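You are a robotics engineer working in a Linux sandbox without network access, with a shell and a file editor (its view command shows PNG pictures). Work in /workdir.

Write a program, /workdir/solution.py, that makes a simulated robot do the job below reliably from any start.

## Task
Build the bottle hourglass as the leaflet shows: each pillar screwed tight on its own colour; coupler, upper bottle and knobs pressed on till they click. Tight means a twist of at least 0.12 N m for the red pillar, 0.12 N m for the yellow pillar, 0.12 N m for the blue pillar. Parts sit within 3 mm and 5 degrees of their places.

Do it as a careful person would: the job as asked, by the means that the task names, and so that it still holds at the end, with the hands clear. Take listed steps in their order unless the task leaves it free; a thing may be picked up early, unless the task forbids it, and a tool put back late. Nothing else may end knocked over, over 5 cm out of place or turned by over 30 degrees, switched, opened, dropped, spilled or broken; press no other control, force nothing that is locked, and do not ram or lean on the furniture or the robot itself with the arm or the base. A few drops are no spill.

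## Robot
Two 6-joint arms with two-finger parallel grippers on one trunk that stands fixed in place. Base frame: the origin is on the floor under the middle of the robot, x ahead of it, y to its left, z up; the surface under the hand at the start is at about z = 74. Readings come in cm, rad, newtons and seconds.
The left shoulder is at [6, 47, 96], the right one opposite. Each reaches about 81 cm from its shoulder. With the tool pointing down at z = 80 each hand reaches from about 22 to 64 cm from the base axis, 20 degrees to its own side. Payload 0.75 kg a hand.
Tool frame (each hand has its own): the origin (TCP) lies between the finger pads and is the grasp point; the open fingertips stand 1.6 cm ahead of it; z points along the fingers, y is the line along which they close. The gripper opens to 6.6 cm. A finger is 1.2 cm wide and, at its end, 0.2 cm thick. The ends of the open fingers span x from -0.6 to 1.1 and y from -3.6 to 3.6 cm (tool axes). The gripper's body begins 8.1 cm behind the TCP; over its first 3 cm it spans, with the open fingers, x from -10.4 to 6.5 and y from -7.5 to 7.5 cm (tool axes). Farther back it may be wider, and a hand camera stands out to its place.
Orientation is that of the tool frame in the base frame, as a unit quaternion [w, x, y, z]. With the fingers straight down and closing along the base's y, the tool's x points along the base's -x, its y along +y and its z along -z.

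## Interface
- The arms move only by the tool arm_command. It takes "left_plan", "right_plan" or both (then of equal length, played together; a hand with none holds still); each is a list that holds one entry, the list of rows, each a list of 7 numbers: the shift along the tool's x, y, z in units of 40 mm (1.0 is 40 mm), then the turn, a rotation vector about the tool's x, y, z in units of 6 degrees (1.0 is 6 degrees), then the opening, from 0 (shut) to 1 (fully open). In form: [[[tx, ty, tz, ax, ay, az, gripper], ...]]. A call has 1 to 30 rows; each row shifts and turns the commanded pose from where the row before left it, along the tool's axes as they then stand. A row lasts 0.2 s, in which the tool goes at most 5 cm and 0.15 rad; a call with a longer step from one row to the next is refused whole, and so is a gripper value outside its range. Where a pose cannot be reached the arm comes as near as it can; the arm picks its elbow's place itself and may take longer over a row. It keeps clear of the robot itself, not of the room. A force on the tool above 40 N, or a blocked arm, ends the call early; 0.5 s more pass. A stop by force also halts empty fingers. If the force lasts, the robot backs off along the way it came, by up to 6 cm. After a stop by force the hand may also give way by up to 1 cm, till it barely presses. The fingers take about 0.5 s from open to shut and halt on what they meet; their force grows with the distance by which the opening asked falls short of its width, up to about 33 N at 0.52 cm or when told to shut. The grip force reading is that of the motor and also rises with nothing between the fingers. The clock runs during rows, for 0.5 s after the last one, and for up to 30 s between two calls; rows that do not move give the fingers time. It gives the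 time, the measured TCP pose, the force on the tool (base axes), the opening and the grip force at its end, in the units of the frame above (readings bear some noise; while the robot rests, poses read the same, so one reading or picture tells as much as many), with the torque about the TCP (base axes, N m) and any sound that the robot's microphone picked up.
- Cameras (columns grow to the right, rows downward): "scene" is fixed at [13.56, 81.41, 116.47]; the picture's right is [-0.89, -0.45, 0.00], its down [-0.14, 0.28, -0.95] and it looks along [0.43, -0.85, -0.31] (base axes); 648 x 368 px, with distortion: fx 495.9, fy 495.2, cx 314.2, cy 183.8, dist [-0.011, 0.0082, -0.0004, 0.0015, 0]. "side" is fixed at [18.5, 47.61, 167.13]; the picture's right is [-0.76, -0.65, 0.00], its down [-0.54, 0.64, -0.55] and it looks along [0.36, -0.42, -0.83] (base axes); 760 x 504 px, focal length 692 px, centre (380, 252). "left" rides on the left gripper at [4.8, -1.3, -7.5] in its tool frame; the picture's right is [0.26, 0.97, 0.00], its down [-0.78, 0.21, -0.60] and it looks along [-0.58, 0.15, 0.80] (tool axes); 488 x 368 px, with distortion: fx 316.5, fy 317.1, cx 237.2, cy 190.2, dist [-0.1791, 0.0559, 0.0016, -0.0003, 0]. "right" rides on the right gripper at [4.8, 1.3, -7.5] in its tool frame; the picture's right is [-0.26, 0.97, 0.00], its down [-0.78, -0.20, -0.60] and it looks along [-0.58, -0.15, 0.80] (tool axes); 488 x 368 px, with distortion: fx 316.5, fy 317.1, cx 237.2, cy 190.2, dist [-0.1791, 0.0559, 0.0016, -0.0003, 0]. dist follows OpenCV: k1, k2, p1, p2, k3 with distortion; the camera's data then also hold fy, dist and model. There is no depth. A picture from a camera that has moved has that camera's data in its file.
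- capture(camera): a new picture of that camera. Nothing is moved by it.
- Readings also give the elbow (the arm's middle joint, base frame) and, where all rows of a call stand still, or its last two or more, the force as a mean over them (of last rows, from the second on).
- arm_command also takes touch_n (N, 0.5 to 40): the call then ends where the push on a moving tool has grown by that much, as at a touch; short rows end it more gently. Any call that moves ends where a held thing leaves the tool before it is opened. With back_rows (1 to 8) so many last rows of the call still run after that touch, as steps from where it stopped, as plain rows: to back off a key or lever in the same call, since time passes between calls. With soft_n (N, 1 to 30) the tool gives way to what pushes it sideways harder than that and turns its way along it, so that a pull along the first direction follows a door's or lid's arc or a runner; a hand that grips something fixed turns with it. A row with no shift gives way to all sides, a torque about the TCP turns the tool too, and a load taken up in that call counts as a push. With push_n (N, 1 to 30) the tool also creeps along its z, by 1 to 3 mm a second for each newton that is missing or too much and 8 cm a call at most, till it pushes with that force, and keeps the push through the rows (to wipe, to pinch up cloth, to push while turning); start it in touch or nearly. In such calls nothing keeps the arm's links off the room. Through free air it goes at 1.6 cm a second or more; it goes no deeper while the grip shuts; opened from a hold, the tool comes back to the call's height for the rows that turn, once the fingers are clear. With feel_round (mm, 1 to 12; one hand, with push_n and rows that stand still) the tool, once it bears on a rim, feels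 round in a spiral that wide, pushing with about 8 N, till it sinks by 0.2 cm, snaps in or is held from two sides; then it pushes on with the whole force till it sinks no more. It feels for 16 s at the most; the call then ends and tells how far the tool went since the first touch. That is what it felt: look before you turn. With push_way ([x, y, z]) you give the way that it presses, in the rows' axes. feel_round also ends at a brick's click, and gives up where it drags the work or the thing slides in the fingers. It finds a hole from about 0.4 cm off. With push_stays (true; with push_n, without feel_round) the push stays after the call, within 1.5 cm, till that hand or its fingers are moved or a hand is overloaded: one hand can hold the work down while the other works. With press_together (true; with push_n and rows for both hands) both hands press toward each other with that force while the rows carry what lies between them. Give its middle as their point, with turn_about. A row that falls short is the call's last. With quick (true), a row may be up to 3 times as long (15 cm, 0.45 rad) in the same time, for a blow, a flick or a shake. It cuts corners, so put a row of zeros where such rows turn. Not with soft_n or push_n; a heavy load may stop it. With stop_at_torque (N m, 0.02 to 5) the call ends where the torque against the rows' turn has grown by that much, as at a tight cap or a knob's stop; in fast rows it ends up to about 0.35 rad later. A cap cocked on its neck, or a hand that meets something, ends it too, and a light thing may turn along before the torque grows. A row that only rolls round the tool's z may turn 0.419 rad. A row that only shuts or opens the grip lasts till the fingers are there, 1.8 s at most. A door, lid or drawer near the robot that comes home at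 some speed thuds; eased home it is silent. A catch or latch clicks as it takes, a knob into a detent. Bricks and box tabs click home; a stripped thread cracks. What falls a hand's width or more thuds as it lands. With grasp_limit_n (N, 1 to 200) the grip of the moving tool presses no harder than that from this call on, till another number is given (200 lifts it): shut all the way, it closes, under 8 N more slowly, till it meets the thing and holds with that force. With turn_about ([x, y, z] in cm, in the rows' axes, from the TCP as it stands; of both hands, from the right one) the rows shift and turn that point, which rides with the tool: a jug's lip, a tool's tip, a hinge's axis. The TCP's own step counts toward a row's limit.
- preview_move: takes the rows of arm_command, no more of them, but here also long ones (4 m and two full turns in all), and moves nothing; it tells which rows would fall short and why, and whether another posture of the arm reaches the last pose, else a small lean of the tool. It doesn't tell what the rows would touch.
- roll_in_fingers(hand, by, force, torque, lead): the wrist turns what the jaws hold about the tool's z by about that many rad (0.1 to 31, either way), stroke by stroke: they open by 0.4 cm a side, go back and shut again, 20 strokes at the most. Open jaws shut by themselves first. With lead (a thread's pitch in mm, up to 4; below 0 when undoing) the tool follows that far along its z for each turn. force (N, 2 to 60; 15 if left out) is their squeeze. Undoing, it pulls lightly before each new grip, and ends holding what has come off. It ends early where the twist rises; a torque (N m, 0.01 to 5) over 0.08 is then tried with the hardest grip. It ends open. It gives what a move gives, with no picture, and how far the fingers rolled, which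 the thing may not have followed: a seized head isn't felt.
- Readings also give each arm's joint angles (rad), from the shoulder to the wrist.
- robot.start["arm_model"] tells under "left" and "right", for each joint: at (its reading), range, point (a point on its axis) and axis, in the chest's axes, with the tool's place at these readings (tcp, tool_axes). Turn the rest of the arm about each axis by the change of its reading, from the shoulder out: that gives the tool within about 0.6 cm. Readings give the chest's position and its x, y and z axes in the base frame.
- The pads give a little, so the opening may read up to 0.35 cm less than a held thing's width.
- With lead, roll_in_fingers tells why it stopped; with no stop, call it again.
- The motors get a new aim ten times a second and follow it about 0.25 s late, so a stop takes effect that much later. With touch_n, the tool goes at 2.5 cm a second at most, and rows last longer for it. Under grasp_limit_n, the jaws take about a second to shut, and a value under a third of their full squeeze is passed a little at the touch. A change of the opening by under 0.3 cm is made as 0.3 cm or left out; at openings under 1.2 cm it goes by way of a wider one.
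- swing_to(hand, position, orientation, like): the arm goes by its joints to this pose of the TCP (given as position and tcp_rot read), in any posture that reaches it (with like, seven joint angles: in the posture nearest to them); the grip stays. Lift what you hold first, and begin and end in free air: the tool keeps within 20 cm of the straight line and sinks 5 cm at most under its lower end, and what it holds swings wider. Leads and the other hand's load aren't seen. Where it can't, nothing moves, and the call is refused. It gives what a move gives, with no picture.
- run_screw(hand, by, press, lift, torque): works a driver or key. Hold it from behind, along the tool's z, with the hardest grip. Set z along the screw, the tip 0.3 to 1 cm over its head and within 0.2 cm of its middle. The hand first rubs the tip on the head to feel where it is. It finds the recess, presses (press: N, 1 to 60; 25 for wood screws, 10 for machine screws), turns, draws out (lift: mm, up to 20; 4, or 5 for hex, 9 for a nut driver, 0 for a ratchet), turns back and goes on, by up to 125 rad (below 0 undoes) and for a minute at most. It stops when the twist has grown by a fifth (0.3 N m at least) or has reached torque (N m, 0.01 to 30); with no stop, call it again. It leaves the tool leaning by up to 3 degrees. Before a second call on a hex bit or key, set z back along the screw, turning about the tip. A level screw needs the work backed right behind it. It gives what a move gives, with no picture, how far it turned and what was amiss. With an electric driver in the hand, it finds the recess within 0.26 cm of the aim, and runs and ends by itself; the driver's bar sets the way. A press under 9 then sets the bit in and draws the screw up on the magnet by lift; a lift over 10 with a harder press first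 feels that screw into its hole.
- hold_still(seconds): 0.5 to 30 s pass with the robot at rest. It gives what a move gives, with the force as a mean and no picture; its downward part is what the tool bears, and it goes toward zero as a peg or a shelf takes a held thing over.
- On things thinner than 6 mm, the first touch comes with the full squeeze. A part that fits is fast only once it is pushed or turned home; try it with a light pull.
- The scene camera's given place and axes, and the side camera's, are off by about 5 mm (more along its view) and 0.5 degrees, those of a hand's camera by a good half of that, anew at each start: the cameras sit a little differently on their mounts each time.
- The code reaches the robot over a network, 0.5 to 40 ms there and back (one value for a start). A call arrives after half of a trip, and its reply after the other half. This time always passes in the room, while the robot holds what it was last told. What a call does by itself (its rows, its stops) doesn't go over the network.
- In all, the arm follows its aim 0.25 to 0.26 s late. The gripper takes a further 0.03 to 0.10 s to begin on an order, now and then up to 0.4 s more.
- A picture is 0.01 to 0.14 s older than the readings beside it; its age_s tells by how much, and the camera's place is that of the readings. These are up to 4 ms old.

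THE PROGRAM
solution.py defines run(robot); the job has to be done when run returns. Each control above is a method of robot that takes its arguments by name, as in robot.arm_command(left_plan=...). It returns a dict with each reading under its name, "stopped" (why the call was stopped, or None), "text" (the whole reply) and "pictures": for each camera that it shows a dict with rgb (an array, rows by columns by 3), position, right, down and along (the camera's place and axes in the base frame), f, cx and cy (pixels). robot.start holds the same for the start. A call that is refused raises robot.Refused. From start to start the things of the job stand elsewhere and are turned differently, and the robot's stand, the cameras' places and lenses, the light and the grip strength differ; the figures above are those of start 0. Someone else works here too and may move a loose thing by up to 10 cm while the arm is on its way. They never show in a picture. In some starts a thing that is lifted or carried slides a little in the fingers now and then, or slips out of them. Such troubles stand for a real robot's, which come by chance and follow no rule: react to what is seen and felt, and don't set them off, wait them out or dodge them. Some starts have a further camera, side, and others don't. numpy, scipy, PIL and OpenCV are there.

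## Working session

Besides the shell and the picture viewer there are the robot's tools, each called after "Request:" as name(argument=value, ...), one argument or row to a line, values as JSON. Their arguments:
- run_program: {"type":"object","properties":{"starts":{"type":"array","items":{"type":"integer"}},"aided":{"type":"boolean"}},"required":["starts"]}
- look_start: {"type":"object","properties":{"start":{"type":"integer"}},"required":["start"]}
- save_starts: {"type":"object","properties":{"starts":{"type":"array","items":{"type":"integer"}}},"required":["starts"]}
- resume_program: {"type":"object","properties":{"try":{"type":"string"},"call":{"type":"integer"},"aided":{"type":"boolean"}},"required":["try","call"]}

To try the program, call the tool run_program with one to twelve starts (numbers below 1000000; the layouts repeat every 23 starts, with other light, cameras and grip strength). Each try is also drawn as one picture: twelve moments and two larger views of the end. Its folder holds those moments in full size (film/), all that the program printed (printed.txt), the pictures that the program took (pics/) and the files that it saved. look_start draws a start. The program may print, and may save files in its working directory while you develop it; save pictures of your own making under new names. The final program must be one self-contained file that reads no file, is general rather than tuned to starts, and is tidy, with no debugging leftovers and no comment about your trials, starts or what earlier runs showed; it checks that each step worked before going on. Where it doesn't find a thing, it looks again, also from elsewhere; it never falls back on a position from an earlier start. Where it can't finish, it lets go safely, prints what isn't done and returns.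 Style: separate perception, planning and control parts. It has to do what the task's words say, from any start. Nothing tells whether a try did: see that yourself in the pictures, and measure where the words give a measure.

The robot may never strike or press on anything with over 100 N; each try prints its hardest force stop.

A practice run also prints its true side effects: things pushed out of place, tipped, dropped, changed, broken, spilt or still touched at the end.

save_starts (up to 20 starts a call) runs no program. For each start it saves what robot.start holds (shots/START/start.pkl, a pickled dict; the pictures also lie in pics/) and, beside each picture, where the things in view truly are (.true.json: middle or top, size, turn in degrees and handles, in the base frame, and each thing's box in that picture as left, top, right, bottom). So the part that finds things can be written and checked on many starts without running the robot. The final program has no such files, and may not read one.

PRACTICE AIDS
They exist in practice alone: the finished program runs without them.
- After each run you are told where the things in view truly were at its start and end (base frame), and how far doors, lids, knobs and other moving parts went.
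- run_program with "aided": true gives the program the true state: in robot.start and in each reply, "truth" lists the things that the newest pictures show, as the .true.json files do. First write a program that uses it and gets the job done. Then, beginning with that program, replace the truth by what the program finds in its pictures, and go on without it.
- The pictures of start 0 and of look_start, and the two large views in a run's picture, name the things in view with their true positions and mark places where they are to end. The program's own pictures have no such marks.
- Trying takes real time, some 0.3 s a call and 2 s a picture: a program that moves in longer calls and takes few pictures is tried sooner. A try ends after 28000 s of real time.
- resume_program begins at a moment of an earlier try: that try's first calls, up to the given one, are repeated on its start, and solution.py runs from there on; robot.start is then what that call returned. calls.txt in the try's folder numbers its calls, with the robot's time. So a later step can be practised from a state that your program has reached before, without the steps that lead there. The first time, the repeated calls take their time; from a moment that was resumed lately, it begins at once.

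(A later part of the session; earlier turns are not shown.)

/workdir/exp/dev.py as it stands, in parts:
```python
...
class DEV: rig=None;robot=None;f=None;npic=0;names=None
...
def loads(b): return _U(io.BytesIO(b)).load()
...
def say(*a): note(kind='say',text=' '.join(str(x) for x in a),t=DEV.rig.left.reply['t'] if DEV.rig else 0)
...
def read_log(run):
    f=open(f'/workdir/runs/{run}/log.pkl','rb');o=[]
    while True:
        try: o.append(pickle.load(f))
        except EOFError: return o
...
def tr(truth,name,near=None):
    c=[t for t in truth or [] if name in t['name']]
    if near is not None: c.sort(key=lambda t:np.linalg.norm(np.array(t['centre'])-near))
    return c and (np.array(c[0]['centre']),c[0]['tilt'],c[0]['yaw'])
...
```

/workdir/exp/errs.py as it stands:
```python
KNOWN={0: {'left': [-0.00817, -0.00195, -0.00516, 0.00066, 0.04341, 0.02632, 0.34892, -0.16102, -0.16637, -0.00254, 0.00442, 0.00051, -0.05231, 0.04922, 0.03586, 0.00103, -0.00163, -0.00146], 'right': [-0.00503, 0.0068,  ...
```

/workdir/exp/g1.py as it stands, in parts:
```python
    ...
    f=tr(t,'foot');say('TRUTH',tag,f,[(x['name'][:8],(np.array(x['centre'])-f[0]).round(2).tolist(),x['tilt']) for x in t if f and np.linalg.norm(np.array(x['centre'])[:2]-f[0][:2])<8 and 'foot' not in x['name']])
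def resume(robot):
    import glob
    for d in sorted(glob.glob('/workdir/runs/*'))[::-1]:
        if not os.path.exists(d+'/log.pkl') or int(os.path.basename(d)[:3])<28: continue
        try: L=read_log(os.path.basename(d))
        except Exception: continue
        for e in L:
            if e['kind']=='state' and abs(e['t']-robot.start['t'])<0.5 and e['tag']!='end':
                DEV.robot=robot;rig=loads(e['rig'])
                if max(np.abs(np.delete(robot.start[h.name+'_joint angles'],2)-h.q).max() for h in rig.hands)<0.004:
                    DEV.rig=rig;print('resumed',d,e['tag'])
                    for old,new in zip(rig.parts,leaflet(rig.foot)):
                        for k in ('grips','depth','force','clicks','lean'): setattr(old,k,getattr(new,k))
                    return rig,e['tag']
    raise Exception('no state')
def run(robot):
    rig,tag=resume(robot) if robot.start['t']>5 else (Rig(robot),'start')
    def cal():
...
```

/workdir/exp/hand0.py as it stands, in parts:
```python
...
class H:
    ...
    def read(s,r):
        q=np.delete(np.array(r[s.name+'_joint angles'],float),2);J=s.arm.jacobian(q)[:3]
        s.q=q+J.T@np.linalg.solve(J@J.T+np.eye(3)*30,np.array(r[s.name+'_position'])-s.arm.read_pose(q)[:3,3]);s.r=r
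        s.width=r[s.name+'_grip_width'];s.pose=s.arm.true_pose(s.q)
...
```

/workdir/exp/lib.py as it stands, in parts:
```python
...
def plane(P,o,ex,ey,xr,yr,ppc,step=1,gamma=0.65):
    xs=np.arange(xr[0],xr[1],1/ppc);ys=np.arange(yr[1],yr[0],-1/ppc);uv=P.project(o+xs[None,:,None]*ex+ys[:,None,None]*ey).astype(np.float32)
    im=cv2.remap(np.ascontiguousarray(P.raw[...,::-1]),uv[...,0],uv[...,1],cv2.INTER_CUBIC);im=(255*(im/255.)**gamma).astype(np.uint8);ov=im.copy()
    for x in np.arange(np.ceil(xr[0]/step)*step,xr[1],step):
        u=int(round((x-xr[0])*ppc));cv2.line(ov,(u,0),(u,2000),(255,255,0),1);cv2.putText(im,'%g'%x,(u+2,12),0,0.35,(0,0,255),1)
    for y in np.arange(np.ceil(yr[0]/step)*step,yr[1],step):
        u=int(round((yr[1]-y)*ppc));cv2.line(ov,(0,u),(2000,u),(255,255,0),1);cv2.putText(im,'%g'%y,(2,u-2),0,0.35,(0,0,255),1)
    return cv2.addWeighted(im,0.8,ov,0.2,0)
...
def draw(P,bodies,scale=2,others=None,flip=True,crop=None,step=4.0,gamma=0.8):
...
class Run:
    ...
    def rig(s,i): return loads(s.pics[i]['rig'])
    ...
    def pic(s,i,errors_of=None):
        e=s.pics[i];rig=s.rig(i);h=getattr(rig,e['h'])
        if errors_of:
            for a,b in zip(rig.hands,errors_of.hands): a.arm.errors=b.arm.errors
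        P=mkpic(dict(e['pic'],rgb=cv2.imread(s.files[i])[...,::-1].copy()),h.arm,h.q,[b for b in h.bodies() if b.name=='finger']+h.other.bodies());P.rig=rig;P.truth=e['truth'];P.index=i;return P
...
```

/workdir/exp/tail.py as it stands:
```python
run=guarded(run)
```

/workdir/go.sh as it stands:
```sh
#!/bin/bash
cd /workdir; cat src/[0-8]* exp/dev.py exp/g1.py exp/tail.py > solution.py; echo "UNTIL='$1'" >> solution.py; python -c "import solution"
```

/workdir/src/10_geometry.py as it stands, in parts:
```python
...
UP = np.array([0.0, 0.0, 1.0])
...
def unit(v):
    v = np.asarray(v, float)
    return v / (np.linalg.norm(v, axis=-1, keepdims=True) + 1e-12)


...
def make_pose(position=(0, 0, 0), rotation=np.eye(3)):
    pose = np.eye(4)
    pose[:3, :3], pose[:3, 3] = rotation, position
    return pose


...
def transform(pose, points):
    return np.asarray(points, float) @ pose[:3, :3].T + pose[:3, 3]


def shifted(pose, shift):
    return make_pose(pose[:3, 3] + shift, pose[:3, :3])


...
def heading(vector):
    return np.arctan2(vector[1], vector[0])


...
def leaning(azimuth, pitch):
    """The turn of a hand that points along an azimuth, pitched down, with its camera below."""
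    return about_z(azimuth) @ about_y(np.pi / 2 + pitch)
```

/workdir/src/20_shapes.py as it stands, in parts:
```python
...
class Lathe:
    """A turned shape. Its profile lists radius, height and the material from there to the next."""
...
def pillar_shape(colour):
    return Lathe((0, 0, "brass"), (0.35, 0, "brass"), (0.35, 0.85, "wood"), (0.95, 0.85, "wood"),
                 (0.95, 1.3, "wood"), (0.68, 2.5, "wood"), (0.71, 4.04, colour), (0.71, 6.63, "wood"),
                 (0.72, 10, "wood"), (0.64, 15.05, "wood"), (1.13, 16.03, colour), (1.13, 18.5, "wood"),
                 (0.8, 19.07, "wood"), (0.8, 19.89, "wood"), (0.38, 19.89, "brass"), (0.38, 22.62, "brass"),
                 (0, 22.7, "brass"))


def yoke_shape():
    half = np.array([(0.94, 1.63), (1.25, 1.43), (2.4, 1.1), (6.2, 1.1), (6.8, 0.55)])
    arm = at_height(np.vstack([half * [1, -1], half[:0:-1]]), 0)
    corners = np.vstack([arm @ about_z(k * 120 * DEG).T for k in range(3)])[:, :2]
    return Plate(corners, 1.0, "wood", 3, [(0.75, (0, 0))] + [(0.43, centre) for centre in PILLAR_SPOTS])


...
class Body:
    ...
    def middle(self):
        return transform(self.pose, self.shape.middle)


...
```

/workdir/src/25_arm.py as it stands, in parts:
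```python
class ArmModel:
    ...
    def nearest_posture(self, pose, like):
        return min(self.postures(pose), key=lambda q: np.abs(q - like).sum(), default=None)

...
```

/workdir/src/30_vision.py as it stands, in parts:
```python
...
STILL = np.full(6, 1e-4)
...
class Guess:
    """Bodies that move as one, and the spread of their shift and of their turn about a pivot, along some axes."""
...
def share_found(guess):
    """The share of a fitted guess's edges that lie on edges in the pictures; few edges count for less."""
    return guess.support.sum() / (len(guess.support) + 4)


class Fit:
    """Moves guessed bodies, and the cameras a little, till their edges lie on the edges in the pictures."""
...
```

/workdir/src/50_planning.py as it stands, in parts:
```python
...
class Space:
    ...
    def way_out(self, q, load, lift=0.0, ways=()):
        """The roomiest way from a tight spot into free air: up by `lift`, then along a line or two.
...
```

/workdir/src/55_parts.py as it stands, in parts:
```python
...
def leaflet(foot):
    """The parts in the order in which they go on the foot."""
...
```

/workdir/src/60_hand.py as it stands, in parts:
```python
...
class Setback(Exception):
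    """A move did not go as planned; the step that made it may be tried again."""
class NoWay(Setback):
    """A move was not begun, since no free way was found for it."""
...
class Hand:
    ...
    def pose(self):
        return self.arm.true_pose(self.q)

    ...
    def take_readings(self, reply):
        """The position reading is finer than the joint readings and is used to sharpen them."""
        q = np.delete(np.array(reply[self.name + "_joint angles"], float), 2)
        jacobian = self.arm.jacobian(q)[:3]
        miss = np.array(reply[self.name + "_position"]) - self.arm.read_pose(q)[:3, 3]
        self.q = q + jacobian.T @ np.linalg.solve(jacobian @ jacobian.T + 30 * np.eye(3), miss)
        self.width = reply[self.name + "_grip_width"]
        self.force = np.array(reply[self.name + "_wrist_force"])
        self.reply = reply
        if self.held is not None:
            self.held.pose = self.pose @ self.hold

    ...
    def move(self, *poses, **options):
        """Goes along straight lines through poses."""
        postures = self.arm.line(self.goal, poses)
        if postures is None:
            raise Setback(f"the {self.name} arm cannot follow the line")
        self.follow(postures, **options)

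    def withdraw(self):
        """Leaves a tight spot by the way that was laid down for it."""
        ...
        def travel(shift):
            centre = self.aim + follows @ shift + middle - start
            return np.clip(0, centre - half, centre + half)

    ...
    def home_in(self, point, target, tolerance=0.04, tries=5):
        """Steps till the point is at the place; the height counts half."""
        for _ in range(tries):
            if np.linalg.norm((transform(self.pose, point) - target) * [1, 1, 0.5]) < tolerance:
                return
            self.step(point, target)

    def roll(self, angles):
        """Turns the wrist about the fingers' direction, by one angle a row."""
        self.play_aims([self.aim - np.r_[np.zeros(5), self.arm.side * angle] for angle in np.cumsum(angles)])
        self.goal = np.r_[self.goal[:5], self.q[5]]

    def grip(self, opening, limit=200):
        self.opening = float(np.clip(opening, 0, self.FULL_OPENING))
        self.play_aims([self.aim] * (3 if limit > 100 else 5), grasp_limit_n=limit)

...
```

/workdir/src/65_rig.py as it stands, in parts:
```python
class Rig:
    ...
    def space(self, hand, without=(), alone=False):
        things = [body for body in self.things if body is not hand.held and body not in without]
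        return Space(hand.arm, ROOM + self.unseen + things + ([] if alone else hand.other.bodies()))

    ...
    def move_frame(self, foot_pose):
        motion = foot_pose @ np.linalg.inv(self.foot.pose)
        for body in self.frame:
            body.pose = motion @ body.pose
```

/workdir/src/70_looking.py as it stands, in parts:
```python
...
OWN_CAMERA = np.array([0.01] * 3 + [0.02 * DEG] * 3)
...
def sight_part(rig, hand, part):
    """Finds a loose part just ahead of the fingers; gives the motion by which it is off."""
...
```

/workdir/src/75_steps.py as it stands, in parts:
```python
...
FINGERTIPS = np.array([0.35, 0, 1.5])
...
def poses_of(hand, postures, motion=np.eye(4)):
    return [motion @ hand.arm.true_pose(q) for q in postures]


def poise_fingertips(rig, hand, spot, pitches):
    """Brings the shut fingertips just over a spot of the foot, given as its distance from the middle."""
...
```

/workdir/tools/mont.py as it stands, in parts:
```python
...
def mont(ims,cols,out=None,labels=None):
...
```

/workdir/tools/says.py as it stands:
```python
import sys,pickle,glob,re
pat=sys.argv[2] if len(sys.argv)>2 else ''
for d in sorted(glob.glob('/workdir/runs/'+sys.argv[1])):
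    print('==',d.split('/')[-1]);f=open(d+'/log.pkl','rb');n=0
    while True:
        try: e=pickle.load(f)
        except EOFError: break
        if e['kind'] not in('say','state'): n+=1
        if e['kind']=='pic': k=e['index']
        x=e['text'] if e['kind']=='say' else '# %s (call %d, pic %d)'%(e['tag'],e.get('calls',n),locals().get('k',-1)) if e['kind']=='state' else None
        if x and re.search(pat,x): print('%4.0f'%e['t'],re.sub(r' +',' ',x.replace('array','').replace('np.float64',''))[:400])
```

```bash
cd /workdir; cat src/75_steps.py; cat exp/lib.py; cat exp/c6.py; cat tools/sight.py
```

```text
# ======================================================================================
# The steps of the leaflet
# ======================================================================================

FINGERTIPS = np.array([0.35, 0, 1.5])
ROUND_FOOT = tube(0.1, 0, 0.1, "wood")


def poses_of(hand, postures, motion=np.eye(4)):
    return [motion @ hand.arm.true_pose(q) for q in postures]


def poise_fingertips(rig, hand, spot, pitches):
    """Brings the shut fingertips just over a spot of the foot, given as its distance from the middle."""
    hand.grip(0)
    space = rig.space(hand, alone=hand.other.held is None and not hand.other.way_out)
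    top = rig.foot.pose @ make_pose(UP * (FOOT.height + 0.8))
    stances = [best_stance(space, ROUND_FOOT, top @ make_pose(-UP * 0.6), grip, 0, 0)
               for grip in grips([-spot, 0, 0.6], pitches, 0, 0, FINGERTIPS[2])]
    stance = max(filter(None, stances), key=lambda stance: stance.merit - 0.2 * stances.index(stance), default=None)
    if stance is None:
        raise NoWay(f"the {hand.name} hand cannot reach the foot")
    rig.travel(hand, stance.loaded[-1], stance.loaded)
    before = rig.foot.pose
    if spot == 0 and share_found(sight_frame(rig, hand)[0]) < 0.4:
        raise Setback("the foot is no longer where it was")
    hand.way_out = poses_of(hand, stance.loaded, rig.foot.pose @ inverse(before))
    hand.move(*hand.way_out[::-1], pace=1.0)


def slide_foot(rig):
    """Slides the foot by its middle hole to where the hands can work over it."""
    for _ in range(6):
        path = foot_path(rig.foot, rig.things, rig.left.arm.shoulder)
        if np.linalg.norm(path[-1] - rig.foot.pose[:2, 3]) < 1.5:
            return
        hand = min(rig.hands, key=lambda hand: np.linalg.norm(hand.arm.shoulder - rig.foot.middle))
        try:
            poise_fingertips(rig, hand, 0, (68, 62, 56, 50))
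            sight_frame(rig, hand)
            hole = transform(rig.foot.pose, UP * FOOT.height)
            hand.home_in(FINGERTIPS, hole + 0.4 * UP, 0.08)
            hand.step(FINGERTIPS, hole - 0.5 * UP, -4 * UP)
            start = hand.pose
            say('hole', transform(start, FINGERTIPS) - hole)
            if transform(start, FINGERTIPS)[2] > hole[2] - 0.2:
                raise Setback("the fingertips missed the hole in the foot")
            swivels = [about_z(heading([*spot, 0] - hand.arm.shoulder) - heading(hole - hand.arm.shoulder)) for spot in path]
            poses = [shifted(turned_about(start, hole, swivel), [*spot - hole[:2], 0]) for spot, swivel in zip(path, swivels)]
            hand.way_out = [poses[-1], shifted(poses[-1], 4 * UP)]
            hand.move(*poses[3:], poses[-1], pace=0.6, force=-5 * UP)
            hand.follow([hand.q])
            rig.move_frame(shifted(rig.foot.pose, [*path[-1] - hole[:2], 0]))
        except Setback as setback:
            print("Sliding the foot:", setback)
        hand.withdraw()
        hand.grip(hand.FULL_OPENING)
        find_frame(rig, hand)


def pick(rig, hand, part):
    """Finds a loose part, takes it and lifts it into free air."""
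    search(rig, hand, part)
    transfer = plan_transfer(rig.space(hand, [part], alone=True), part, rig.foot)
    if transfer is None:
        raise NoWay(f"the {part.name} cannot be taken as it lies")
    stance, grip = transfer.stance, transfer.grip
    hand.grip(transfer.opening)
    rig.travel(hand, stance.empty[-1], stance.empty + stance.loaded)
    motion = sight_part(rig, hand, part)
    hand.way_out = poses_of(hand, stance.empty, motion)
    hand.move(*hand.way_out[:0:-1], pace=1.0)
    motion = sight_part(rig, hand, part) @ motion
    hand.home_in(np.zeros(3), poses_of(hand, [stance.q], motion)[0][:3, 3], 0.08, 3)
    hand.grip(0)
    if not max(grip.width - 0.5, 0.3 * grip.width) < hand.width < grip.width + 0.6:
        hand.grip(transfer.opening)
        raise Setback(f"the fingers missed the {part.name}")
    hand.held, hand.hold, hand.gripped = part, inverse(grip.pose), hand.width
    hand.way_out = poses_of(hand, stance.loaded, motion)
    hand.withdraw()


def target_of(rig, part):
    """The part's seat, over its base as that truly stands."""
    seat = rig.foot.pose @ part.seat
    if part.base is rig.foot or part.shape is YOKE:
        return seat
    return part.base.pose @ inverse(part.base.seat) @ part.seat


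def bring(rig, hand, part):
    """Carries the held part to just over its seat; gives the stance there."""
    for look in range(2):
        grip = Grip(inverse(hand.hold), hand.width, part.grips[0].opening)
        stance = seating_stance(rig.space(hand, alone=True), part, grip, rig.foot)
        if stance is None:
            raise NoWay(f"the {part.name} cannot be seated as it is held")
        if look == 0 or np.abs(stance.loaded[-1] - hand.goal).max() > 0.15:
            rig.travel(hand, stance.loaded[-1], stance.loaded + stance.empty)
        if look == 0:
            sight_frame(rig, hand)
    hand.way_out = poses_of(hand, stance.loaded)
    over = hand.way_out[0][2, 3] + part.depth + HOVER - 0.1
    hand.move(*[pose for pose in hand.way_out[::-1] if pose[2, 3] > over], pace=0.8)
    return stance


def line_up(rig, hand, part, postures):
    """Measures the held part against its seat and turns it true, hovering."""
    for _ in range(3):
        guesses = sight_frame(rig, hand, watch(rig, hand, postures), [part.base] * (part.base is not rig.foot))
        postures.reverse()
        if min(share_found(guesses[0]), share_found(guesses[-1])) < 0.3:
            raise Setback(f"the {part.name} is not seen over its seat")
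        motion = onto(part.pose, shifted(target_of(rig, part), (part.depth + HOVER) * UP), part.shape)
        angle = np.linalg.norm(turn_vector(motion[:3, :3]))
        if angle > 0.012:
            hand.move(motion @ hand.pose, pace=0.5)
        if angle < 0.06:
            return


def enter(rig, hand, part):
    """Lowers the held part till it has begun to go on, trying all round where it rests on a rim."""
    mouth, entry = hand.hold[:3, 3], target_of(rig, part)[:3, 3] + part.depth * UP
    for offset in at_height(np.vstack([np.zeros((2, 2)), circle(0.08, 5)]), 0):
        hand.home_in(mouth, entry + offset + 0.2 * UP, 0.03)
        hand.step(mouth, entry + offset - 0.45 * UP, -2 * UP)
        say('enter', offset, transform(hand.pose, mouth) - entry)
        if transform(hand.pose, mouth)[2] < entry[2] - 0.2:
            return
    raise Setback(f"the {part.name} does not go onto its seat")


def press_home(rig, hand, part):
    """Pushes the held part down to its seat, harder and harder up to its force."""
    seat = target_of(rig, part)
    home = shifted(hand.pose, (seat[2, 3] - part.pose[2, 3]) * UP)
    hand.heard = ""
    for force in np.linspace(2, part.force, int(part.force / 5) + 2):
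        hand.move(home, pace=0.5, force=-force * UP)
        say('press', force, part.pose[:3, 3] - seat[:3, 3], hand.force, hand.width, 'click' in hand.heard)
        if "click" in hand.heard:
            break
    hand.goal = hand.q
    hand.follow([hand.q], pace=0.8, force=-UP)


def mount(rig, part):
    """Takes a part to its seat, presses it home, lets go and checks that it sits."""
    hand = rig.hand_for(part)
    if hand.held is not part:
        pick(rig, hand, part)
    stance = bring(rig, hand, part)
    rim = transform(part.pose, part.shape.points[part.shape.points[:, 2] < 1.1])
    postures = plan_watching(rig, hand, np.vstack([rim, rim - 0.4 * UP]))
    line_up(rig, hand, part, postures)
    enter(rig, hand, part)
    press_home(rig, hand, part)
    hand.held = None
    hand.grip(part.grips[0].opening)
    hand.way_out = poses_of(hand, stance.empty)
    hand.withdraw()
    rig.frame.append(part)
    guesses = sight_frame(rig, hand, watch(rig, hand, postures[:1]), [part])
    say('seated', part.name, share_found(guesses[1]), difference(onto(rig.foot.pose @ part.seat, part.pose, part.shape) @ rig.foot.pose @ part.seat, rig.foot.pose @ part.seat).round(3))


def tighten(rig, pillar):
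    """Screws a pillar in from above, stroke by stroke, while the other hand holds the foot down."""
    hand, holder = rig.left, rig.right
    knurl = transform(pillar.pose, 17 * UP)
    upright = make_pose(knurl + 8.5 * UP, leaning(heading(knurl - hand.arm.shoulder), np.pi / 2))
    q = hand.arm.nearest_posture(upright, np.zeros(6))
    if q is None:
        raise NoWay(f"the {pillar.name} is out of reach from above")
    hand.grip(3.4)
    rig.travel(hand, q)
    sight_frame(rig, hand, loose=[pillar])
    knurl = transform(pillar.pose, 17 * UP)
    hand.way_out = [make_pose(knurl + height * UP, upright[:3, :3]) for height in (0, 8.5)]
    hand.move(*hand.way_out[::-1], pace=1.2)
    hand.home_in(np.zeros(3), knurl, 0.08, 3)
    poise_fingertips(rig, holder, 6, (35, 42, 50))
    holder.move(shifted(holder.pose, -0.8 * UP), pace=0.5, force=-10 * UP)
    for stroke in range(6):
        back = hand.arm.side * hand.aim[5] - 2.8
        hand.roll(np.full(int(abs(back) / 0.4) + 1, back / (int(abs(back) / 0.4) + 1)))
        hand.home_in(np.zeros(3), knurl, 0.1, 2)
        hand.grip(0, 20)
        for chunk in range(4):
            hand.roll([0.4, 0.4, 0.4, 0.1, 0.1])
            twist = abs(hand.reply[hand.name + "_wrist_torque"][2])
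            say('twist', stroke, chunk, twist, hand.width, hand.pose[:3, 3] - knurl)
            if twist > 0.18:
                break
        hand.grip(3.4)
        if chunk == 0:
            break
    holder.withdraw()
    holder.grip(holder.FULL_OPENING)
    hand.goal = hand.q
    hand.way_out = [hand.pose, shifted(hand.pose, 8.5 * UP)]
    hand.withdraw()
    pillar.seat = shifted(pillar.seat, -0.3 * UP)
    pillar.pose = rig.foot.pose @ pillar.seat


def look_round(rig):
    for hand in rig.hands:
        if hand.pose[2, 3] < 106:
            hand.move(shifted(hand.pose, (107 - hand.pose[2, 3]) * UP))
    for hand in rig.hands:
        rig.park(hand.other)
        if calibrate(rig, hand, HIGH_VIEWS, 24) < 3:
            find_frame(rig, hand)
            calibrate(rig, hand, HIGH_VIEWS, 24)
    for hand in rig.hands:
        survey(rig, hand)
    rig.unseen = []
import glob,pickle,sys,json,os,time
for _f in sorted(glob.glob('/workdir/src/[0-8]*.py'))+['/workdir/exp/dev.py']: exec(compile(open(_f).read(),_f,'exec'))
sys.path.insert(0,'/workdir/tools'); from mont import mont
def load_start(s): return pickle.load(open(f'/workdir/shots/{s}/start.pkl','rb'))
def proj(pic,Pc):
    x=Pc[...,0]/Pc[...,2];y=Pc[...,1]/Pc[...,2];k1,k2,p1,p2,_=pic.get('dist',np.zeros(5));r=x*x+y*y;f=1+k1*r+k2*r*r
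    return np.stack([pic['f']*(x*f+2*p1*x*y+p2*(r+2*x*x))+pic['cx'],pic.get('fy',pic['f'])*(y*f+p1*(r+2*y*y)+2*p2*x*y)+pic['cy']],-1)
def plane(P,o,ex,ey,xr,yr,ppc,step=1,gamma=0.65):
    xs=np.arange(xr[0],xr[1],1/ppc);ys=np.arange(yr[1],yr[0],-1/ppc);uv=P.project(o+xs[None,:,None]*ex+ys[:,None,None]*ey).astype(np.float32)
    im=cv2.remap(np.ascontiguousarray(P.raw[...,::-1]),uv[...,0],uv[...,1],cv2.INTER_CUBIC);im=(255*(im/255.)**gamma).astype(np.uint8);ov=im.copy()
    for x in np.arange(np.ceil(xr[0]/step)*step,xr[1],step):
        u=int(round((x-xr[0])*ppc));cv2.line(ov,(u,0),(u,2000),(255,255,0),1);cv2.putText(im,'%g'%x,(u+2,12),0,0.35,(0,0,255),1)
    for y in np.arange(np.ceil(yr[0]/step)*step,yr[1],step):
        u=int(round((yr[1]-y)*ppc));cv2.line(ov,(0,u),(2000,u),(255,255,0),1);cv2.putText(im,'%g'%y,(2,u-2),0,0.35,(0,0,255),1)
    return cv2.addWeighted(im,0.8,ov,0.2,0)
exec(open('/workdir/exp/errs.py').read())
def arms(s):
    st=load_start(s);A={h:ArmModel(h,st) for h in('left','right')}
    for h in A: A[h].errors=np.array(KNOWN[s][h])
    return A
def mkpic(data,arm,q,rb=()):
    P=Picture(data,arm,q,list(rb));P.raw=data['rgb'];return P
def pic004(name,A):
    p=json.load(open(f'/workdir/runs/004_start0/pics/{name}.json'));p['rgb']=cv2.imread(f'/workdir/runs/004_start0/pics/{name}.png')[...,::-1].copy()
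    a=A[name.split('_')[1]];C=camera_pose(p);q=min(a.readings_for(C@inverse(a.mount)),key=lambda q:abs(q[3])+0.3*abs(q[5]))
    return mkpic(p,a,q)
def draw(P,bodies,scale=2,others=None,flip=True,crop=None,step=4.0,gamma=0.8):
    im=cv2.resize((255*(np.clip(P.raw,0,255)/255.)**gamma).astype(np.uint8)[...,::-1],None,fx=scale,fy=scale,interpolation=cv2.INTER_CUBIC)
    for b in bodies:
        if isinstance(b.shape,Convex): continue
        e=P.edges(b,bodies if others is None else others,step)
        for u in P.project(e.points): cv2.circle(im,tuple(np.round(((u+0.5)*scale-0.5)*8).astype(int).tolist()),int(3+1.5*scale),(0,255,0),-1,cv2.LINE_AA,3)
    if crop is not None:
        c=np.round(P.project(crop[0])*scale).astype(int);h=int(crop[1]*scale*P.focal[0]/np.linalg.norm(crop[0]-P.camera[:3,3]))
        im=cv2.getRectSubPix(im,(2*h,2*h),tuple(c.astype(float)))
        if len(crop)>2: im=cv2.resize(im,(crop[2],crop[2]),interpolation=cv2.INTER_AREA)
    return np.ascontiguousarray(im[::-1,::-1]) if flip and P.camera[2,1]>0 else im
def log(run): return pickle.load(open(f'/workdir/runs/{run}/log.pkl','rb'))
class Run:
    def __init__(s,name):
        s.name=name=os.path.basename(glob.glob('/workdir/runs/'+name)[-1]);s.log=read_log(name);s.pics=[e for e in s.log if e['kind']=='pic'];s.start=int(name.split('start')[1])
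        s.files=[f for f in sorted(glob.glob(f'/workdir/runs/{name}/pics/*.png'),key=lambda f:int(os.path.basename(f).split('_')[0])) if not os.path.basename(f).startswith('000_') and 'scene' not in f and 'side' not in f][-len(s.pics):]
    def rig(s,i): return loads(s.pics[i]['rig'])
    def state(s,tag): return loads([e for e in s.log if e['kind']=='state' and e['tag']==tag][-1]['rig'])
    def pic(s,i,errors_of=None):
        e=s.pics[i];rig=s.rig(i);h=getattr(rig,e['h'])
        if errors_of:
            for a,b in zip(rig.hands,errors_of.hands): a.arm.errors=b.arm.errors
        P=mkpic(dict(e['pic'],rgb=cv2.imread(s.files[i])[...,::-1].copy()),h.arm,h.q,[b for b in h.bodies() if b.name=='finger']+h.other.bodies());P.rig=rig;P.truth=e['truth'];P.index=i;return P
    def says(s):
        for e in s.log:
            if e['kind']=='say': print('%6.1f'%e['t'],e['text'])
def truth0(s):
    o={}
    for f in glob.glob(f'/workdir/shots/{s}/pics/*.true.json'):
        for t in json.load(open(f))['things']: o[t['name'],tuple(t['centre'])]=t
    return list(o.values())
def align(R,rig=None):
    """true base -> calibrated frame, from the foot at start"""
    rig=rig or R.state('end');f=tr(truth0(R.start%23),'foot');p=rig.calibration.places[0]
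    d=wrapped(p[2]-(f[2]+90)*DEG)
    y=np.mean([-h.arm.side*h.arm.errors[0]+h.arm.errors[11] for h in rig.hands])
    return make_pose([*p[:2],0],about_z(0.5*d))@make_pose([-f[0][0],-f[0][1],0])
SURVEYS=['024_start0','024_start8']+['025_start%d'%s for s in (26,28,37,39,40,19,21,1,2,11)]
def call_of(run,t):
    import re
    L=[l for l in open(f'/workdir/runs/{run}/calls.txt')]
    return L
exec(open('/workdir/exp/lib.py').read())
D=[]
for n,g in (('026_start0',(6,7,8)),('027_start8',(4,5,6)),('027_start8',(2,3))):
    R=Run(n);Ps=[R.pic(i) for i in g];rig=Ps[0].rig;B=true_bodies(truth0(R.start),alignment(rig,R.start))
    b=max([b for b in B if b.shape is KNOB],key=lambda b:sum(unit(b.middle-P.camera[:3,3])@P.camera[:3,2]/np.linalg.norm(b.middle-P.camera[:3,3])**0.1 for P in Ps))
    for k in range(2): Fit(Ps,[Guess([b],np.array([.3,.3,.2,.03,.03,.03]))],[]).run(12)
    D.append((Ps,b.pose,[x for x in B if x is not b]))
def knob(a,zc,b,rb,rh=0.42):
    P=[(a*np.cos(t*DEG),zc+b*np.sin(t*DEG),'beech') for t in (-45,-22.5,0,22.5,45,67.5)]
    return Lathe((0,1.2,'hole'),(rh,1.2,'hole'),(rh,0,'beech'),(rb,0,'beech'),*[p for p in P if p[1]>0.05],(0,zc+b,'beech'))
def score(sh):
    o=[]
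    for Ps,pose,B in D:
        g=Guess([Body('k',sh,pose)],np.array([.1,.1,.1,.03,.03,.03]))
        for k in range(2): Fit([copy.copy(P) for P in Ps],[g],B).run(0)
        o.append(g.support.mean())
    return np.mean(o)
print('old',score(KNOB))
x=np.array([1.1,1.1,1.25,0.63]);best=score(knob(*x))
for st in (0.06,0.03):
  for it in range(2):
    for i in range(4):
        for d in(st,-st):
            y=x.copy();y[i]+=d*(0.5 if i==0 else 1);s=score(knob(*y))
            if s>best: best,x=s,y
  print(x,best)
print(knob(*x).profile)
exec(open('/workdir/exp/lib.py').read())
# sight.py RUN ownpic nwatched half_cm [z] : redo sight_frame and draw
R=Run(sys.argv[1]);i=int(sys.argv[2]);n=int(sys.argv[3]);half=float(sys.argv[4]);Ps=[R.pic(k) for k in [i]+list(range(i-n,i))];rig=Ps[0].rig;hand=getattr(rig,R.pics[i]['h'])
hand.shoot=lambda:Ps[0];part=hand.held or rig.frame[-1];loose=[part] if hand.held is None else [part.base]*(part.base is not rig.foot)
p0=part.pose;G=sight_frame(rig,hand,Ps[1:],loose);print([round(share_found(g),2) for g in G],'foot',difference(rig.foot.pose,make_pose([0,0,74],about_z(heading(rig.foot.pose[:,0])))).round(3),'moved',difference(part.pose,p0).round(3))
print('rel',(part.pose[:3,3]-(rig.foot.pose@part.seat)[:3,3]).round(2),part.pose[:3,2].round(3))
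c=part.pose[:3,3]+UP*float(sys.argv[5] if len(sys.argv)>5 else 0)
mont([draw(Ps[0],rig.things,1)]+[draw(P,rig.things,5,crop=(c,half,368)) for P in Ps[1:]],3,'/workdir/v/a.png')
```

```bash
cd /workdir; cat > exp/d1.py <<'E'
exec(open('/workdir/exp/lib.py').read())
R=Run('029_start0')
for i,e in enumerate(R.pics): print(i,e['h'],round(e['t'],1),end=' | ')
print()
ims=[]
for i in (23,24,25,26,28,29):
    if i>=len(R.pics): continue
    P=R.pic(i);rig=P.rig;p=rig.parts[0]
    print(i,R.pics[i]['h'],p.pose[:3,3],tr(P.truth,'red pillar'),tr(P.truth,'foot'),rig.foot.pose[:3,3])
    ims.append(draw(P,[],1))
mont(ims,3,'/workdir/v/a.png')
E
python exp/d1.py
```

```text
0 right 60.8 | 1 right 62.1 | 2 right 78.8 | 3 right 80.2 | 4 left 86.0 | 5 left 87.4 | 6 left 101.1 | 7 left 102.6 | 8 left 105.1 | 9 left 108.3 | 10 left 112.1 | 11 left 115.0 | 12 left 119.6 | 13 left 124.4 | 14 right 128.8 | 15 right 130.3 | 16 right 133.9 | 17 right 138.2 | 18 right 142.7 | 19 right 148.0 | 20 left 149.9 | 21 left 151.6 | 22 left 157.4 | 23 left 159.3 | 24 left 169.6 | 25 right 174.3 | 26 right 175.9 | 27 left 175.9 | 28 right 185.9 | 29 left 185.9 | 
23 left [64.73 25.21 74.97] (array([65., 24., 86.]), 0, -90.0) (array([32.4,  4.7, 75.1]), 0, -175.0) [32.38  5.23 74.  ]
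24 left [31.88  1.52 77.71] (array([31.6,  1.2, 89. ]), 1, -134.0) (array([32.4,  4.7, 75.1]), 0, -175.0) [32.38  5.23 74.  ]
25 right [33.19 -0.16 76.74] (array([33. , -0.6, 88. ]), 2, -134.0) (array([32.4,  4.7, 75.1]), 0, -175.0) [32.38  5.23 74.  ]
26 right [33.2  -0.19 76.75] (array([33. , -0.7, 88. ]), 2, -133.0) (array([32.4,  4.7, 75.1]), 0, -175.0) [32.38  5.23 74.  ]
28 right [33.11 -0.57 75.95] (array([32.9, -0.8, 87.1]), 0, -134.0) (array([32.4,  4.7, 75.1]), 0, -175.0) [32.43  5.16 74.  ]
29 left [33.11 -0.57 75.95] (array([32.9, -0.8, 87.1]), 0, -134.0) (array([32.4,  4.7, 75.1]), 0, -175.0) [32.43  5.16 74.  ]
```

View /workdir/v/a.png

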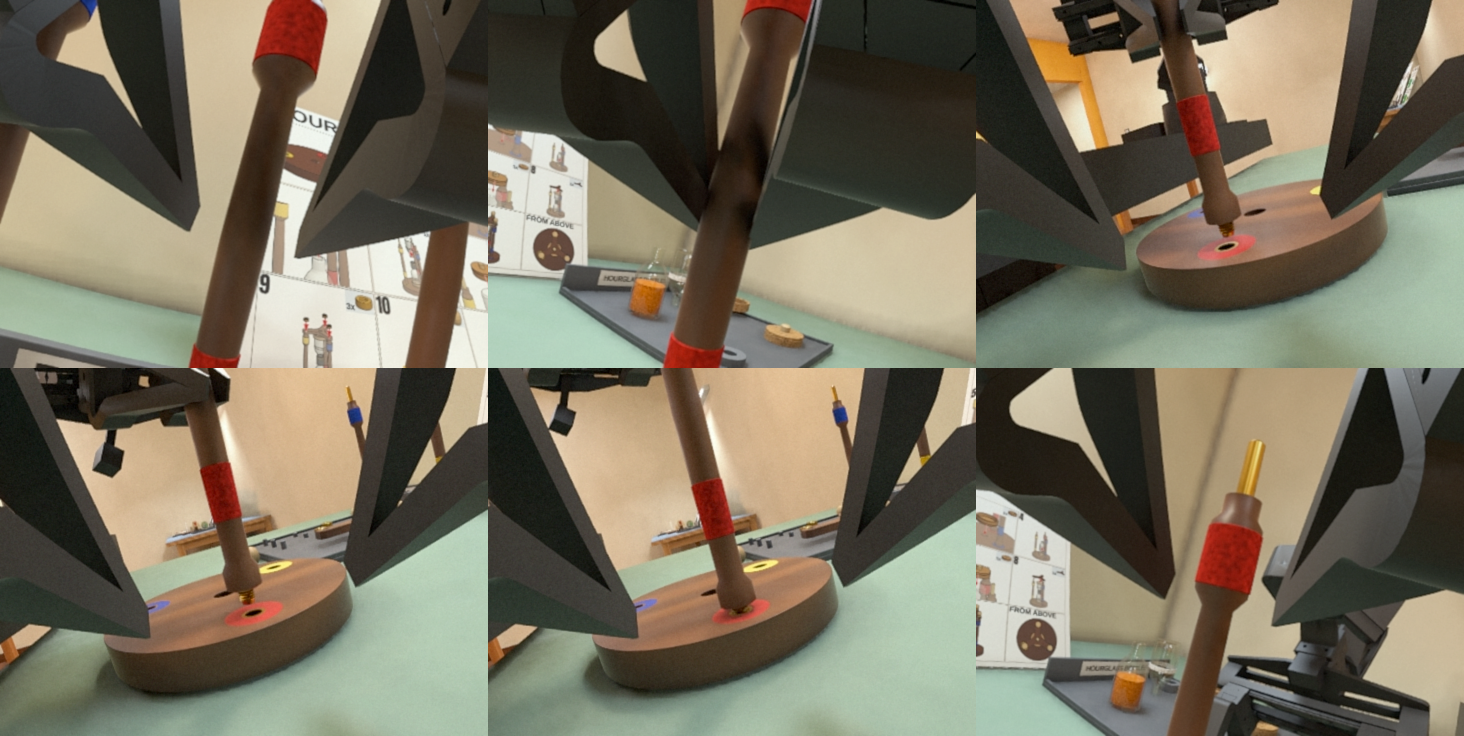

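```bash
cd /workdir; cat > exp/d1.py <<'E'
exec(open('/workdir/exp/lib.py').read())
R=Run('029_start0')
ims=[]
for i in (28,25,26):
    P=R.pic(i);rig=P.rig;p=rig.parts[0]
    g=Guess([rig.foot],STILL)
    for r in (20,3): Fit([P],[g],[p],np.array([.4]*3+[.01]*3)).run(r)
    seat=rig.foot.pose@p.seat
    if i!=28:
        g2=Guess([p],np.array([.3,.3,.3,.03,.03,.03]))
        for r in (20,3): Fit([P],[g2],[],OWN_CAMERA).run(r)
        seat=p.pose
    else: p.pose=seat
    o=seat[:3,3];v=unit((o-P.camera[:3,3])*[1,1,0]);ex=np.cross(v,seat[:3,2])
    print(i,share_found(g),P.camera[:3,3]-o)
    ims.append(plane(P,o,ex,seat[:3,2],(-2,2),(-1,8),100,0.5))
mont(ims,3,'/workdir/v/a.png')
E
python exp/d1.py
```

```text
28 0.7567726518223241 [ -2.61 -14.66   5.39]
25 0.7943629380507258 [  7.43 -12.81   4.43]
26 0.7571676185936365 [ -2.26 -14.59   4.3 ]
```

View /workdir/v/a.png

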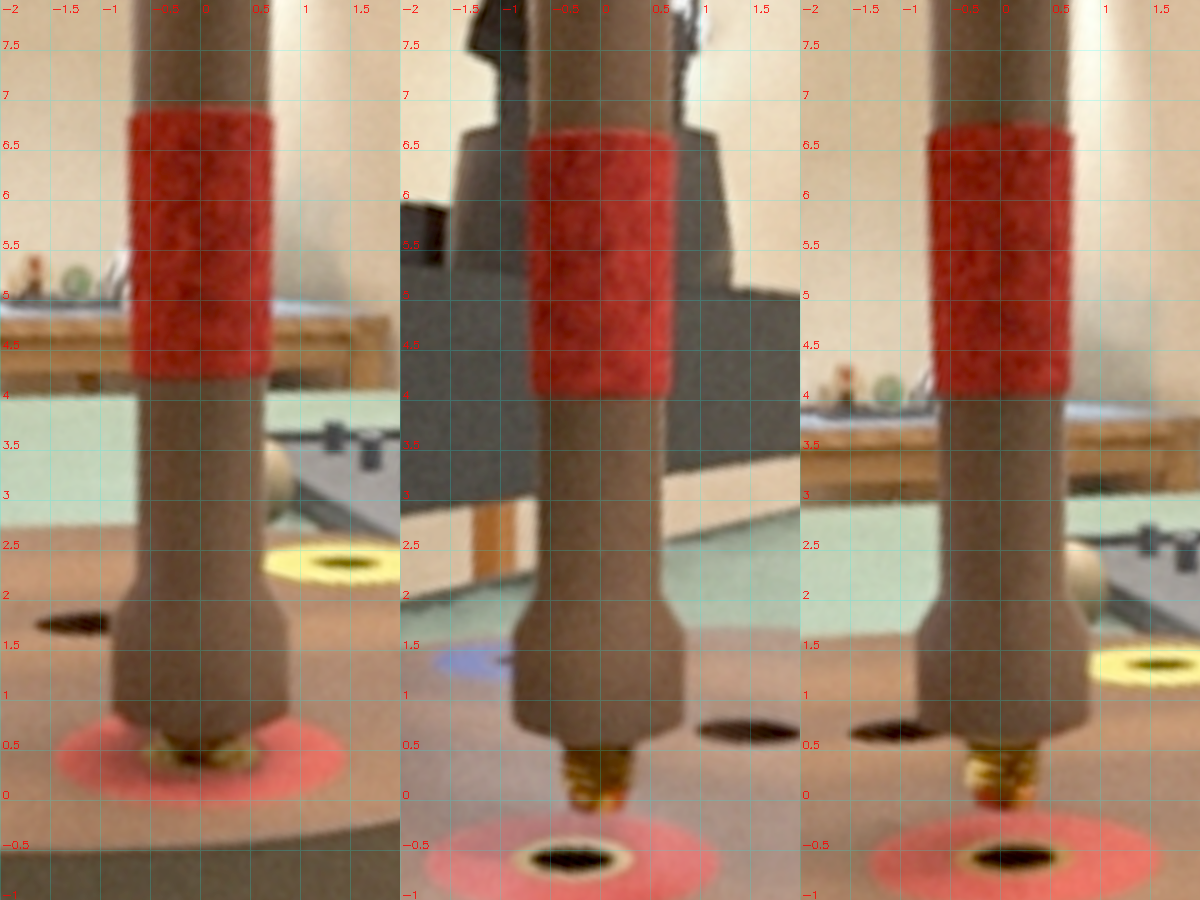

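```bash
cd /workdir; python - <<'E'
import re
p='src/20_shapes.py';s=open(p).read()
a=s.index('    return Lathe((0, 0, "brass"), (0.35, 0, "brass")');b=s.index('def yoke_shape')
s=s[:a]+'''    return Lathe((0, 0, "brass"), (0.28, 0, "brass"), (0.38, 0.87, "wood"), (0.89, 0.87, "wood"),
                 (0.89, 1.68, "wood"), (0.61, 2.25, "wood"), (0.66, 4.25, colour), (0.71, 4.25, colour),
                 (0.71, 6.87, colour), (0.68, 6.87, "wood"),
                 (0.72, 10, "wood"), (0.64, 15.05, "wood"), (1.13, 16.03, colour), (1.13, 18.5, "wood"),
                 (0.8, 19.07, "wood"), (0.8, 19.89, "wood"), (0.38, 19.89, "brass"), (0.38, 22.62, "brass"),
                 (0, 22.7, "brass"))


'''+s[b:]
s=s.replace('(0.66, 4.25, colour), (0.71, 4.25, colour),\n                 (0.71, 6.87, colour), (0.68, 6.87, "wood"),','(0.69, 4.25, colour), (0.7, 6.87, "wood"),')
open(p,'w').write(s)
p='src/75_steps.py';s=open(p).read()
s=s.replace("poise_fingertips(rig, hand, 0, (68, 62, 56, 50))","poise_fingertips(rig, hand, 0, (74, 68, 62, 56, 50))")
s=s.replace("hand.move(*poses[3:], poses[-1], pace=0.6, force=-5 * UP)","hand.move(*poses[3:], poses[-1], pace=0.6, force=5 * unit([*path[-1] - path[0], 0]) - 4 * UP)\n            say('slid', transform(hand.pose, FINGERTIPS) - [*path[-1], hole[2]])")
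s=s.replace("rig.move_frame(shifted(rig.foot.pose, [*path[-1] - hole[:2], 0]))","rig.move_frame(shifted(rig.foot.pose, (transform(hand.pose, FINGERTIPS) - hole) * [1, 1, 0]))")
a=s.index('def tighten');b=s.index('def look_round')
s=s[:a]+'''def straddle(rig, hand, pillar):
    """Brings the open fingers, upright, to both sides of a pillar's knurl; gives the knurl's place."""
    knurl = transform(pillar.pose, KNURL)
    inward = unit((hand.arm.shoulder - knurl) * [1, 1, 0])
    q = hand.arm.nearest_posture(make_pose(knurl, leaning(heading(-inward), np.pi / 2)), np.zeros(6))
    hand.grip(3.6)
    ways = [unit(inward + rise * UP) for rise in (0, 0.6, 1.5)]
    way = [] if q is None else rig.space(hand, alone=True).way_out(q, hand.load, 0, ways)[1]
    if not way:
        raise NoWay(f"the {pillar.name} is out of reach from above")
    rig.travel(hand, way[-1], way)
    hand.way_out = poses_of(hand, way, sight_part(rig, hand, pillar))
    hand.move(*hand.way_out[::-1], pace=1.0)
    sight_part(rig, hand, pillar)
    return transform(pillar.pose, KNURL)


def twist_stroke(hand, knurl):
    """Turns the knurl clockwise as far as the wrist goes; gives the number of chunks that it ran freely."""
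    hand.roll_to(-2.8)
    idle = hand.twist
    hand.home_in(np.zeros(3), knurl, 0.1, 2)
    hand.grip(0, 20)
    for chunk in range(4):
        hand.roll([0.4, 0.4, 0.4, 0.1, 0.1])
        say('twist', chunk, idle, hand.twist, hand.width, hand.pose[:3, 3] - knurl, round(hand.aim[5] - hand.q[5], 4))
        if hand.twist > 0.18:
            break
    else:
        chunk = 4
    hand.grip(3.6)
    return chunk


def tighten(rig, pillar):
    """Screws a pillar in from above, stroke by stroke, while the other hand holds the foot down."""
    hand, holder = rig.left, rig.right
    knurl = straddle(rig, hand, pillar)
    poise_fingertips(rig, holder, 6, (35, 42, 50))
    holder.move(shifted(holder.pose, -0.8 * UP), pace=0.5, force=-10 * UP)
    tight = any(twist_stroke(hand, knurl) == 0 for _ in range(7))
    holder.withdraw()
    holder.grip(holder.FULL_OPENING)
    hand.roll_to(0)
    hand.withdraw()
    if not tight:
        raise Setback(f"the {pillar.name} does not get tight")
    pillar.seat = shifted(pillar.seat, -0.3 * UP)
    pillar.pose = rig.foot.pose @ pillar.seat


'''+s[b:]
s=s.replace('FINGERTIPS = np.array([0.35, 0, 1.5])','FINGERTIPS = np.array([0.35, 0, 1.5])\nKNURL = 17 * UP')
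open(p,'w').write(s)
p='src/60_hand.py';s=open(p).read()
s=s.replace('''    def grip(self, opening''','''    def roll_to(self, angle):
        """Turns the wrist to an angle from its middle."""
        way = angle + self.arm.side * self.aim[5]
        count = int(abs(way) / 0.4) + 1
        self.roll(np.full(count, way / count))

    def grip(self, opening''')
s=s.replace('''        self.reply = reply
''','''        self.twist = reply[self.name + "_wrist_torque"][2]
        self.reply = reply
''')
open(p,'w').write(s)
E
grep -n "twist\|torque" -r runs/023*/printed.txt | head -5; sed -n 60,70p runs/029_start0/calls.txt; python tools/says.py '029_start0' | tail -12; grep -c . runs/029_start0/calls.txt; tail -3 runs/029_start0/calls.txt
```

```text
1:0.05 q6 0.89 lag 0 tq -0.19 2.02 -108.0 stopped in row 20 (left hand): the torque grew by the amount asked; the commanded pose is now the measured one 
2:stopped in row 20 (left hand): the torque grew by the amount asked; the commanded pose is now the measured one
3:0.1 q6 1.33 lag 0 tq -0.13 2.02 -112.0 stopped in row 3 (left hand): the torque grew by the amount asked; the commanded pose is now the measured one 
4:stopped in row 3 (left hand): the torque grew by the amount asked; the commanded pose is now the measured one
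5:0.14 q6 1.28 lag 0 tq -0.14 2.02 -114.0 stopped in row 4 (left hand): the torque grew by the amount asked; the commanded pose is now the measured one 
60 54.2 s capture
61 55.1 s swing_to
62 55.1 s capture
63 56.2 s swing_to
64 56.2 s capture
65 57.2 s swing_to
66 57.2 s capture
67 58.8 s arm_command
68 60.8 s swing_to
69 60.8 s capture
70 62.1 s arm_command
 148 [ 4. 4. 1. 2. 3. 2. 2. 2. 3. 1. 3. 5. 2. 2. 3. 4. 4. 3. 2. 2. 7. 2. 2. 9. 3. 4. 3. 11. 4. 3.]
 148 # calibrated (call 72, pic 19)
 164 # picked red pillar (call 85, pic 23)
 180 enter [0. 0. 0.] [ 0.08 -0.07 -0.24]
 180 press 2.0 [ 0.09 -0.09 0.21] [-1.7 -0.7 6. ] 1.04 False
 181 press 4.0 [ 0.12 -0.15 0.21] [ 0.8 -0.3 6.9] 1.04 False
 186 seated red pillar 0.7976409936708954 [0.01 0.25 0.23 0. 0.01 0. ]
 186 TRUTH red pillar (([32.4, 4.7, 75.1]), 0, -175.0) [('red pill', [0.5, -5.5, 12.0], 0)]
 186 # mounted red pillar (call 106, pic 29)
 186 EXC Traceback (most recent call last): / File "solution.py", line 2139, in run / try: f(robot) / ~^^^^^^^ / File "solution.py", line 2172, in run / f();checkpoint(name) / ~^^ / File "solution.py", line 2170, in <lambda> / if 'pillar'==p.name.split()[1 if ' ' in p.name else 0]: S+=[('tight '+p.name,lambda p=p:(tighten(rig,p),report(rig,p.name)))] / ~~~~~~~^^^^^^^ / File "solution.py", line 1998, in
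 186 cpu 8.923260158
 186 # end (call 106, pic 29)
172
170 185.9 s capture
171 185.9 s capture
172 186.6 s capture
```

```bash
cd /workdir; sed -i "s/abs(e\['t'\]-robot.start\['t'\])<0.5/abs(e['t']-robot.start['t'])<2.5/" exp/g1.py; sed -i 's/if hand.twist > 0.18:/if abs(hand.twist) > 0.18:/' src/75_steps.py; ./go.sh 'tight blue pillar'
```

```text
(no output)
```

Request:
resume_program(
  try="029_start0",
  call=172,
  aided=true,
)

```text
start 0: the program crashed; ended at 187 s after 0 calls; force stops 0; side effects: none; picture: runs/030_start0/film.png
truly, at the start (base frame, cm): hourglass foot middle [48.5, -2.0, 75.1], turned -175.0 degrees; brass collar middle [55.7, 34.2, 75.0], turned -33.0 degrees; brass collar middle [52.1, 29.6, 75.0], turned 156.0 degrees; brass collar middle [59.3, 28.3, 75.0], turned 40.0 degrees; three-armed yoke middle [51.6, 18.5, 76.0], turned 90.0 degrees; cork cup middle [56.2, -39.0, 75.7], turned 158.0 degrees; cork cup middle [44.2, -34.7, 75.7], turned -88.0 degrees; sand-filled mini bottle middle [58.0, -21.0, 79.1], turned -74.0 degrees; red pillar middle [65.0, 24.0, 86.0], turned -90.0 degrees; ball knob middle [60.5, 20.6, 75.7], turned -84.0 degrees; yellow pillar middle [65.0, 16.0, 86.0], turned -90.0 degrees; ball knob middle [39.0, 24.1, 75.1], turned 58.0 degrees; blue pillar middle [65.0, 32.0, 86.0], turned -90.0 degrees; ball knob middle [64.8, 38.4, 75.1], turned -118.0 degrees; neck coupler middle [64.7, -35.6, 76.1], turned -172.0 degrees; empty mini bottle middle [60.6, -29.7, 79.1], turned -83.0 degrees
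truly, at the end (base frame, cm): hourglass foot middle [32.4, 4.7, 75.1], turned -175.0 degrees; brass collar middle [55.7, 34.2, 75.0], turned -33.0 degrees; brass collar middle [52.1, 29.6, 75.0], turned 156.0 degrees; brass collar middle [59.3, 28.3, 75.0], turned 40.0 degrees; three-armed yoke middle [51.6, 18.5, 76.0], turned 90.0 degrees; cork cup middle [56.2, -39.0, 75.7], turned 158.0 degrees; cork cup middle [44.2, -34.7, 75.7], turned -88.0 degrees; sand-filled mini bottle middle [58.0, -21.0, 79.1], turned -74.0 degrees; red pillar middle [32.9, -0.8, 87.1], turned -132.0 degrees; ball knob middle [60.5, 20.6, 75.7], turned -84.0 degrees; yellow pillar middle [65.0, 16.0, 86.0], turned -90.0 degrees; ball knob middle [39.0, 24.1, 75.1], turned 58.0 degrees; blue pillar middle [65.0, 32.0, 86.0], turned -90.0 degrees; ball knob middle [64.8, 38.4, 75.1], turned -118.0 degrees; empty mini bottle middle [60.6, -29.7, 79.1], turned -83.0 degrees; hourglass bottles tray middle [53.2, -27.4, 76.1], turned -88.0 degrees
ution.py", line 2159, in run
    try: f(robot)
         ~^^^^^^^
  File "solution.py", line 2183, in run
    rig,tag=resume(robot) if robot.start['t']>5 else (Rig(robot),'start')
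            ~~~~~~^^^^^^^
  File "solution.py", line 2181, in resume
    raise Exception('no state')
Exception: no state

Traceback (most recent call last):
  File "solution.py", line 2162, in run
    say('cpu',time.process_time());checkpoint('end')
                                   ~~~~~~~~~~^^^^^^^
  File "solution.py", line 2123, in checkpoint
    def checkpoint(tag,obj=None): note(kind='state',tag=tag,t=DEV.rig.left.reply['t'],rig=dumps(DEV.rig),obj=dumps(obj))
                                                              ^^^^^^^^^^^^
AttributeError: 'NoneType' object has no attribute 'left'
```

```bash
cd /workdir; python - <<'E'
p='exp/g1.py';s=open(p).read()
a=s.index('def resume');b=s.index('def run')
s=s[:a]+'''def resume(robot):
    import glob
    DEV.robot=robot;C=[]
    for d in sorted(glob.glob('/workdir/runs/*'))[::-1]:
        if not os.path.exists(d+'/log.pkl') or int(os.path.basename(d)[:3])<28: continue
        try: L=read_log(os.path.basename(d))
        except Exception: continue
        for e in L:
            if e['kind']=='state' and abs(e['t']-robot.start['t'])<2.5 and e['tag']!='end':
                rig=loads(e['rig']);C.append((max(np.abs(np.delete(robot.start[h.name+'_joint angles'],2)-h.q).max() for h in rig.hands),len(C),d,e['tag'],rig))
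        if C and min(C)[0]<0.004: break
    miss,_,d,tag,rig=min(C);DEV.rig=rig;print('resumed',d,tag,round(miss,4));assert miss<0.05
    for h in rig.hands: h.take_readings(robot.start)
    for old,new in zip(rig.parts,leaflet(rig.foot)):
        for k in ('grips','depth','force','clicks','lean')+('seat',)*(old not in rig.frame): setattr(old,k,getattr(new,k))
    return rig,tag
'''+s[b:]
open(p,'w').write(s)
E
./go.sh 'tight blue pillar'
```

```text
(no output)
```

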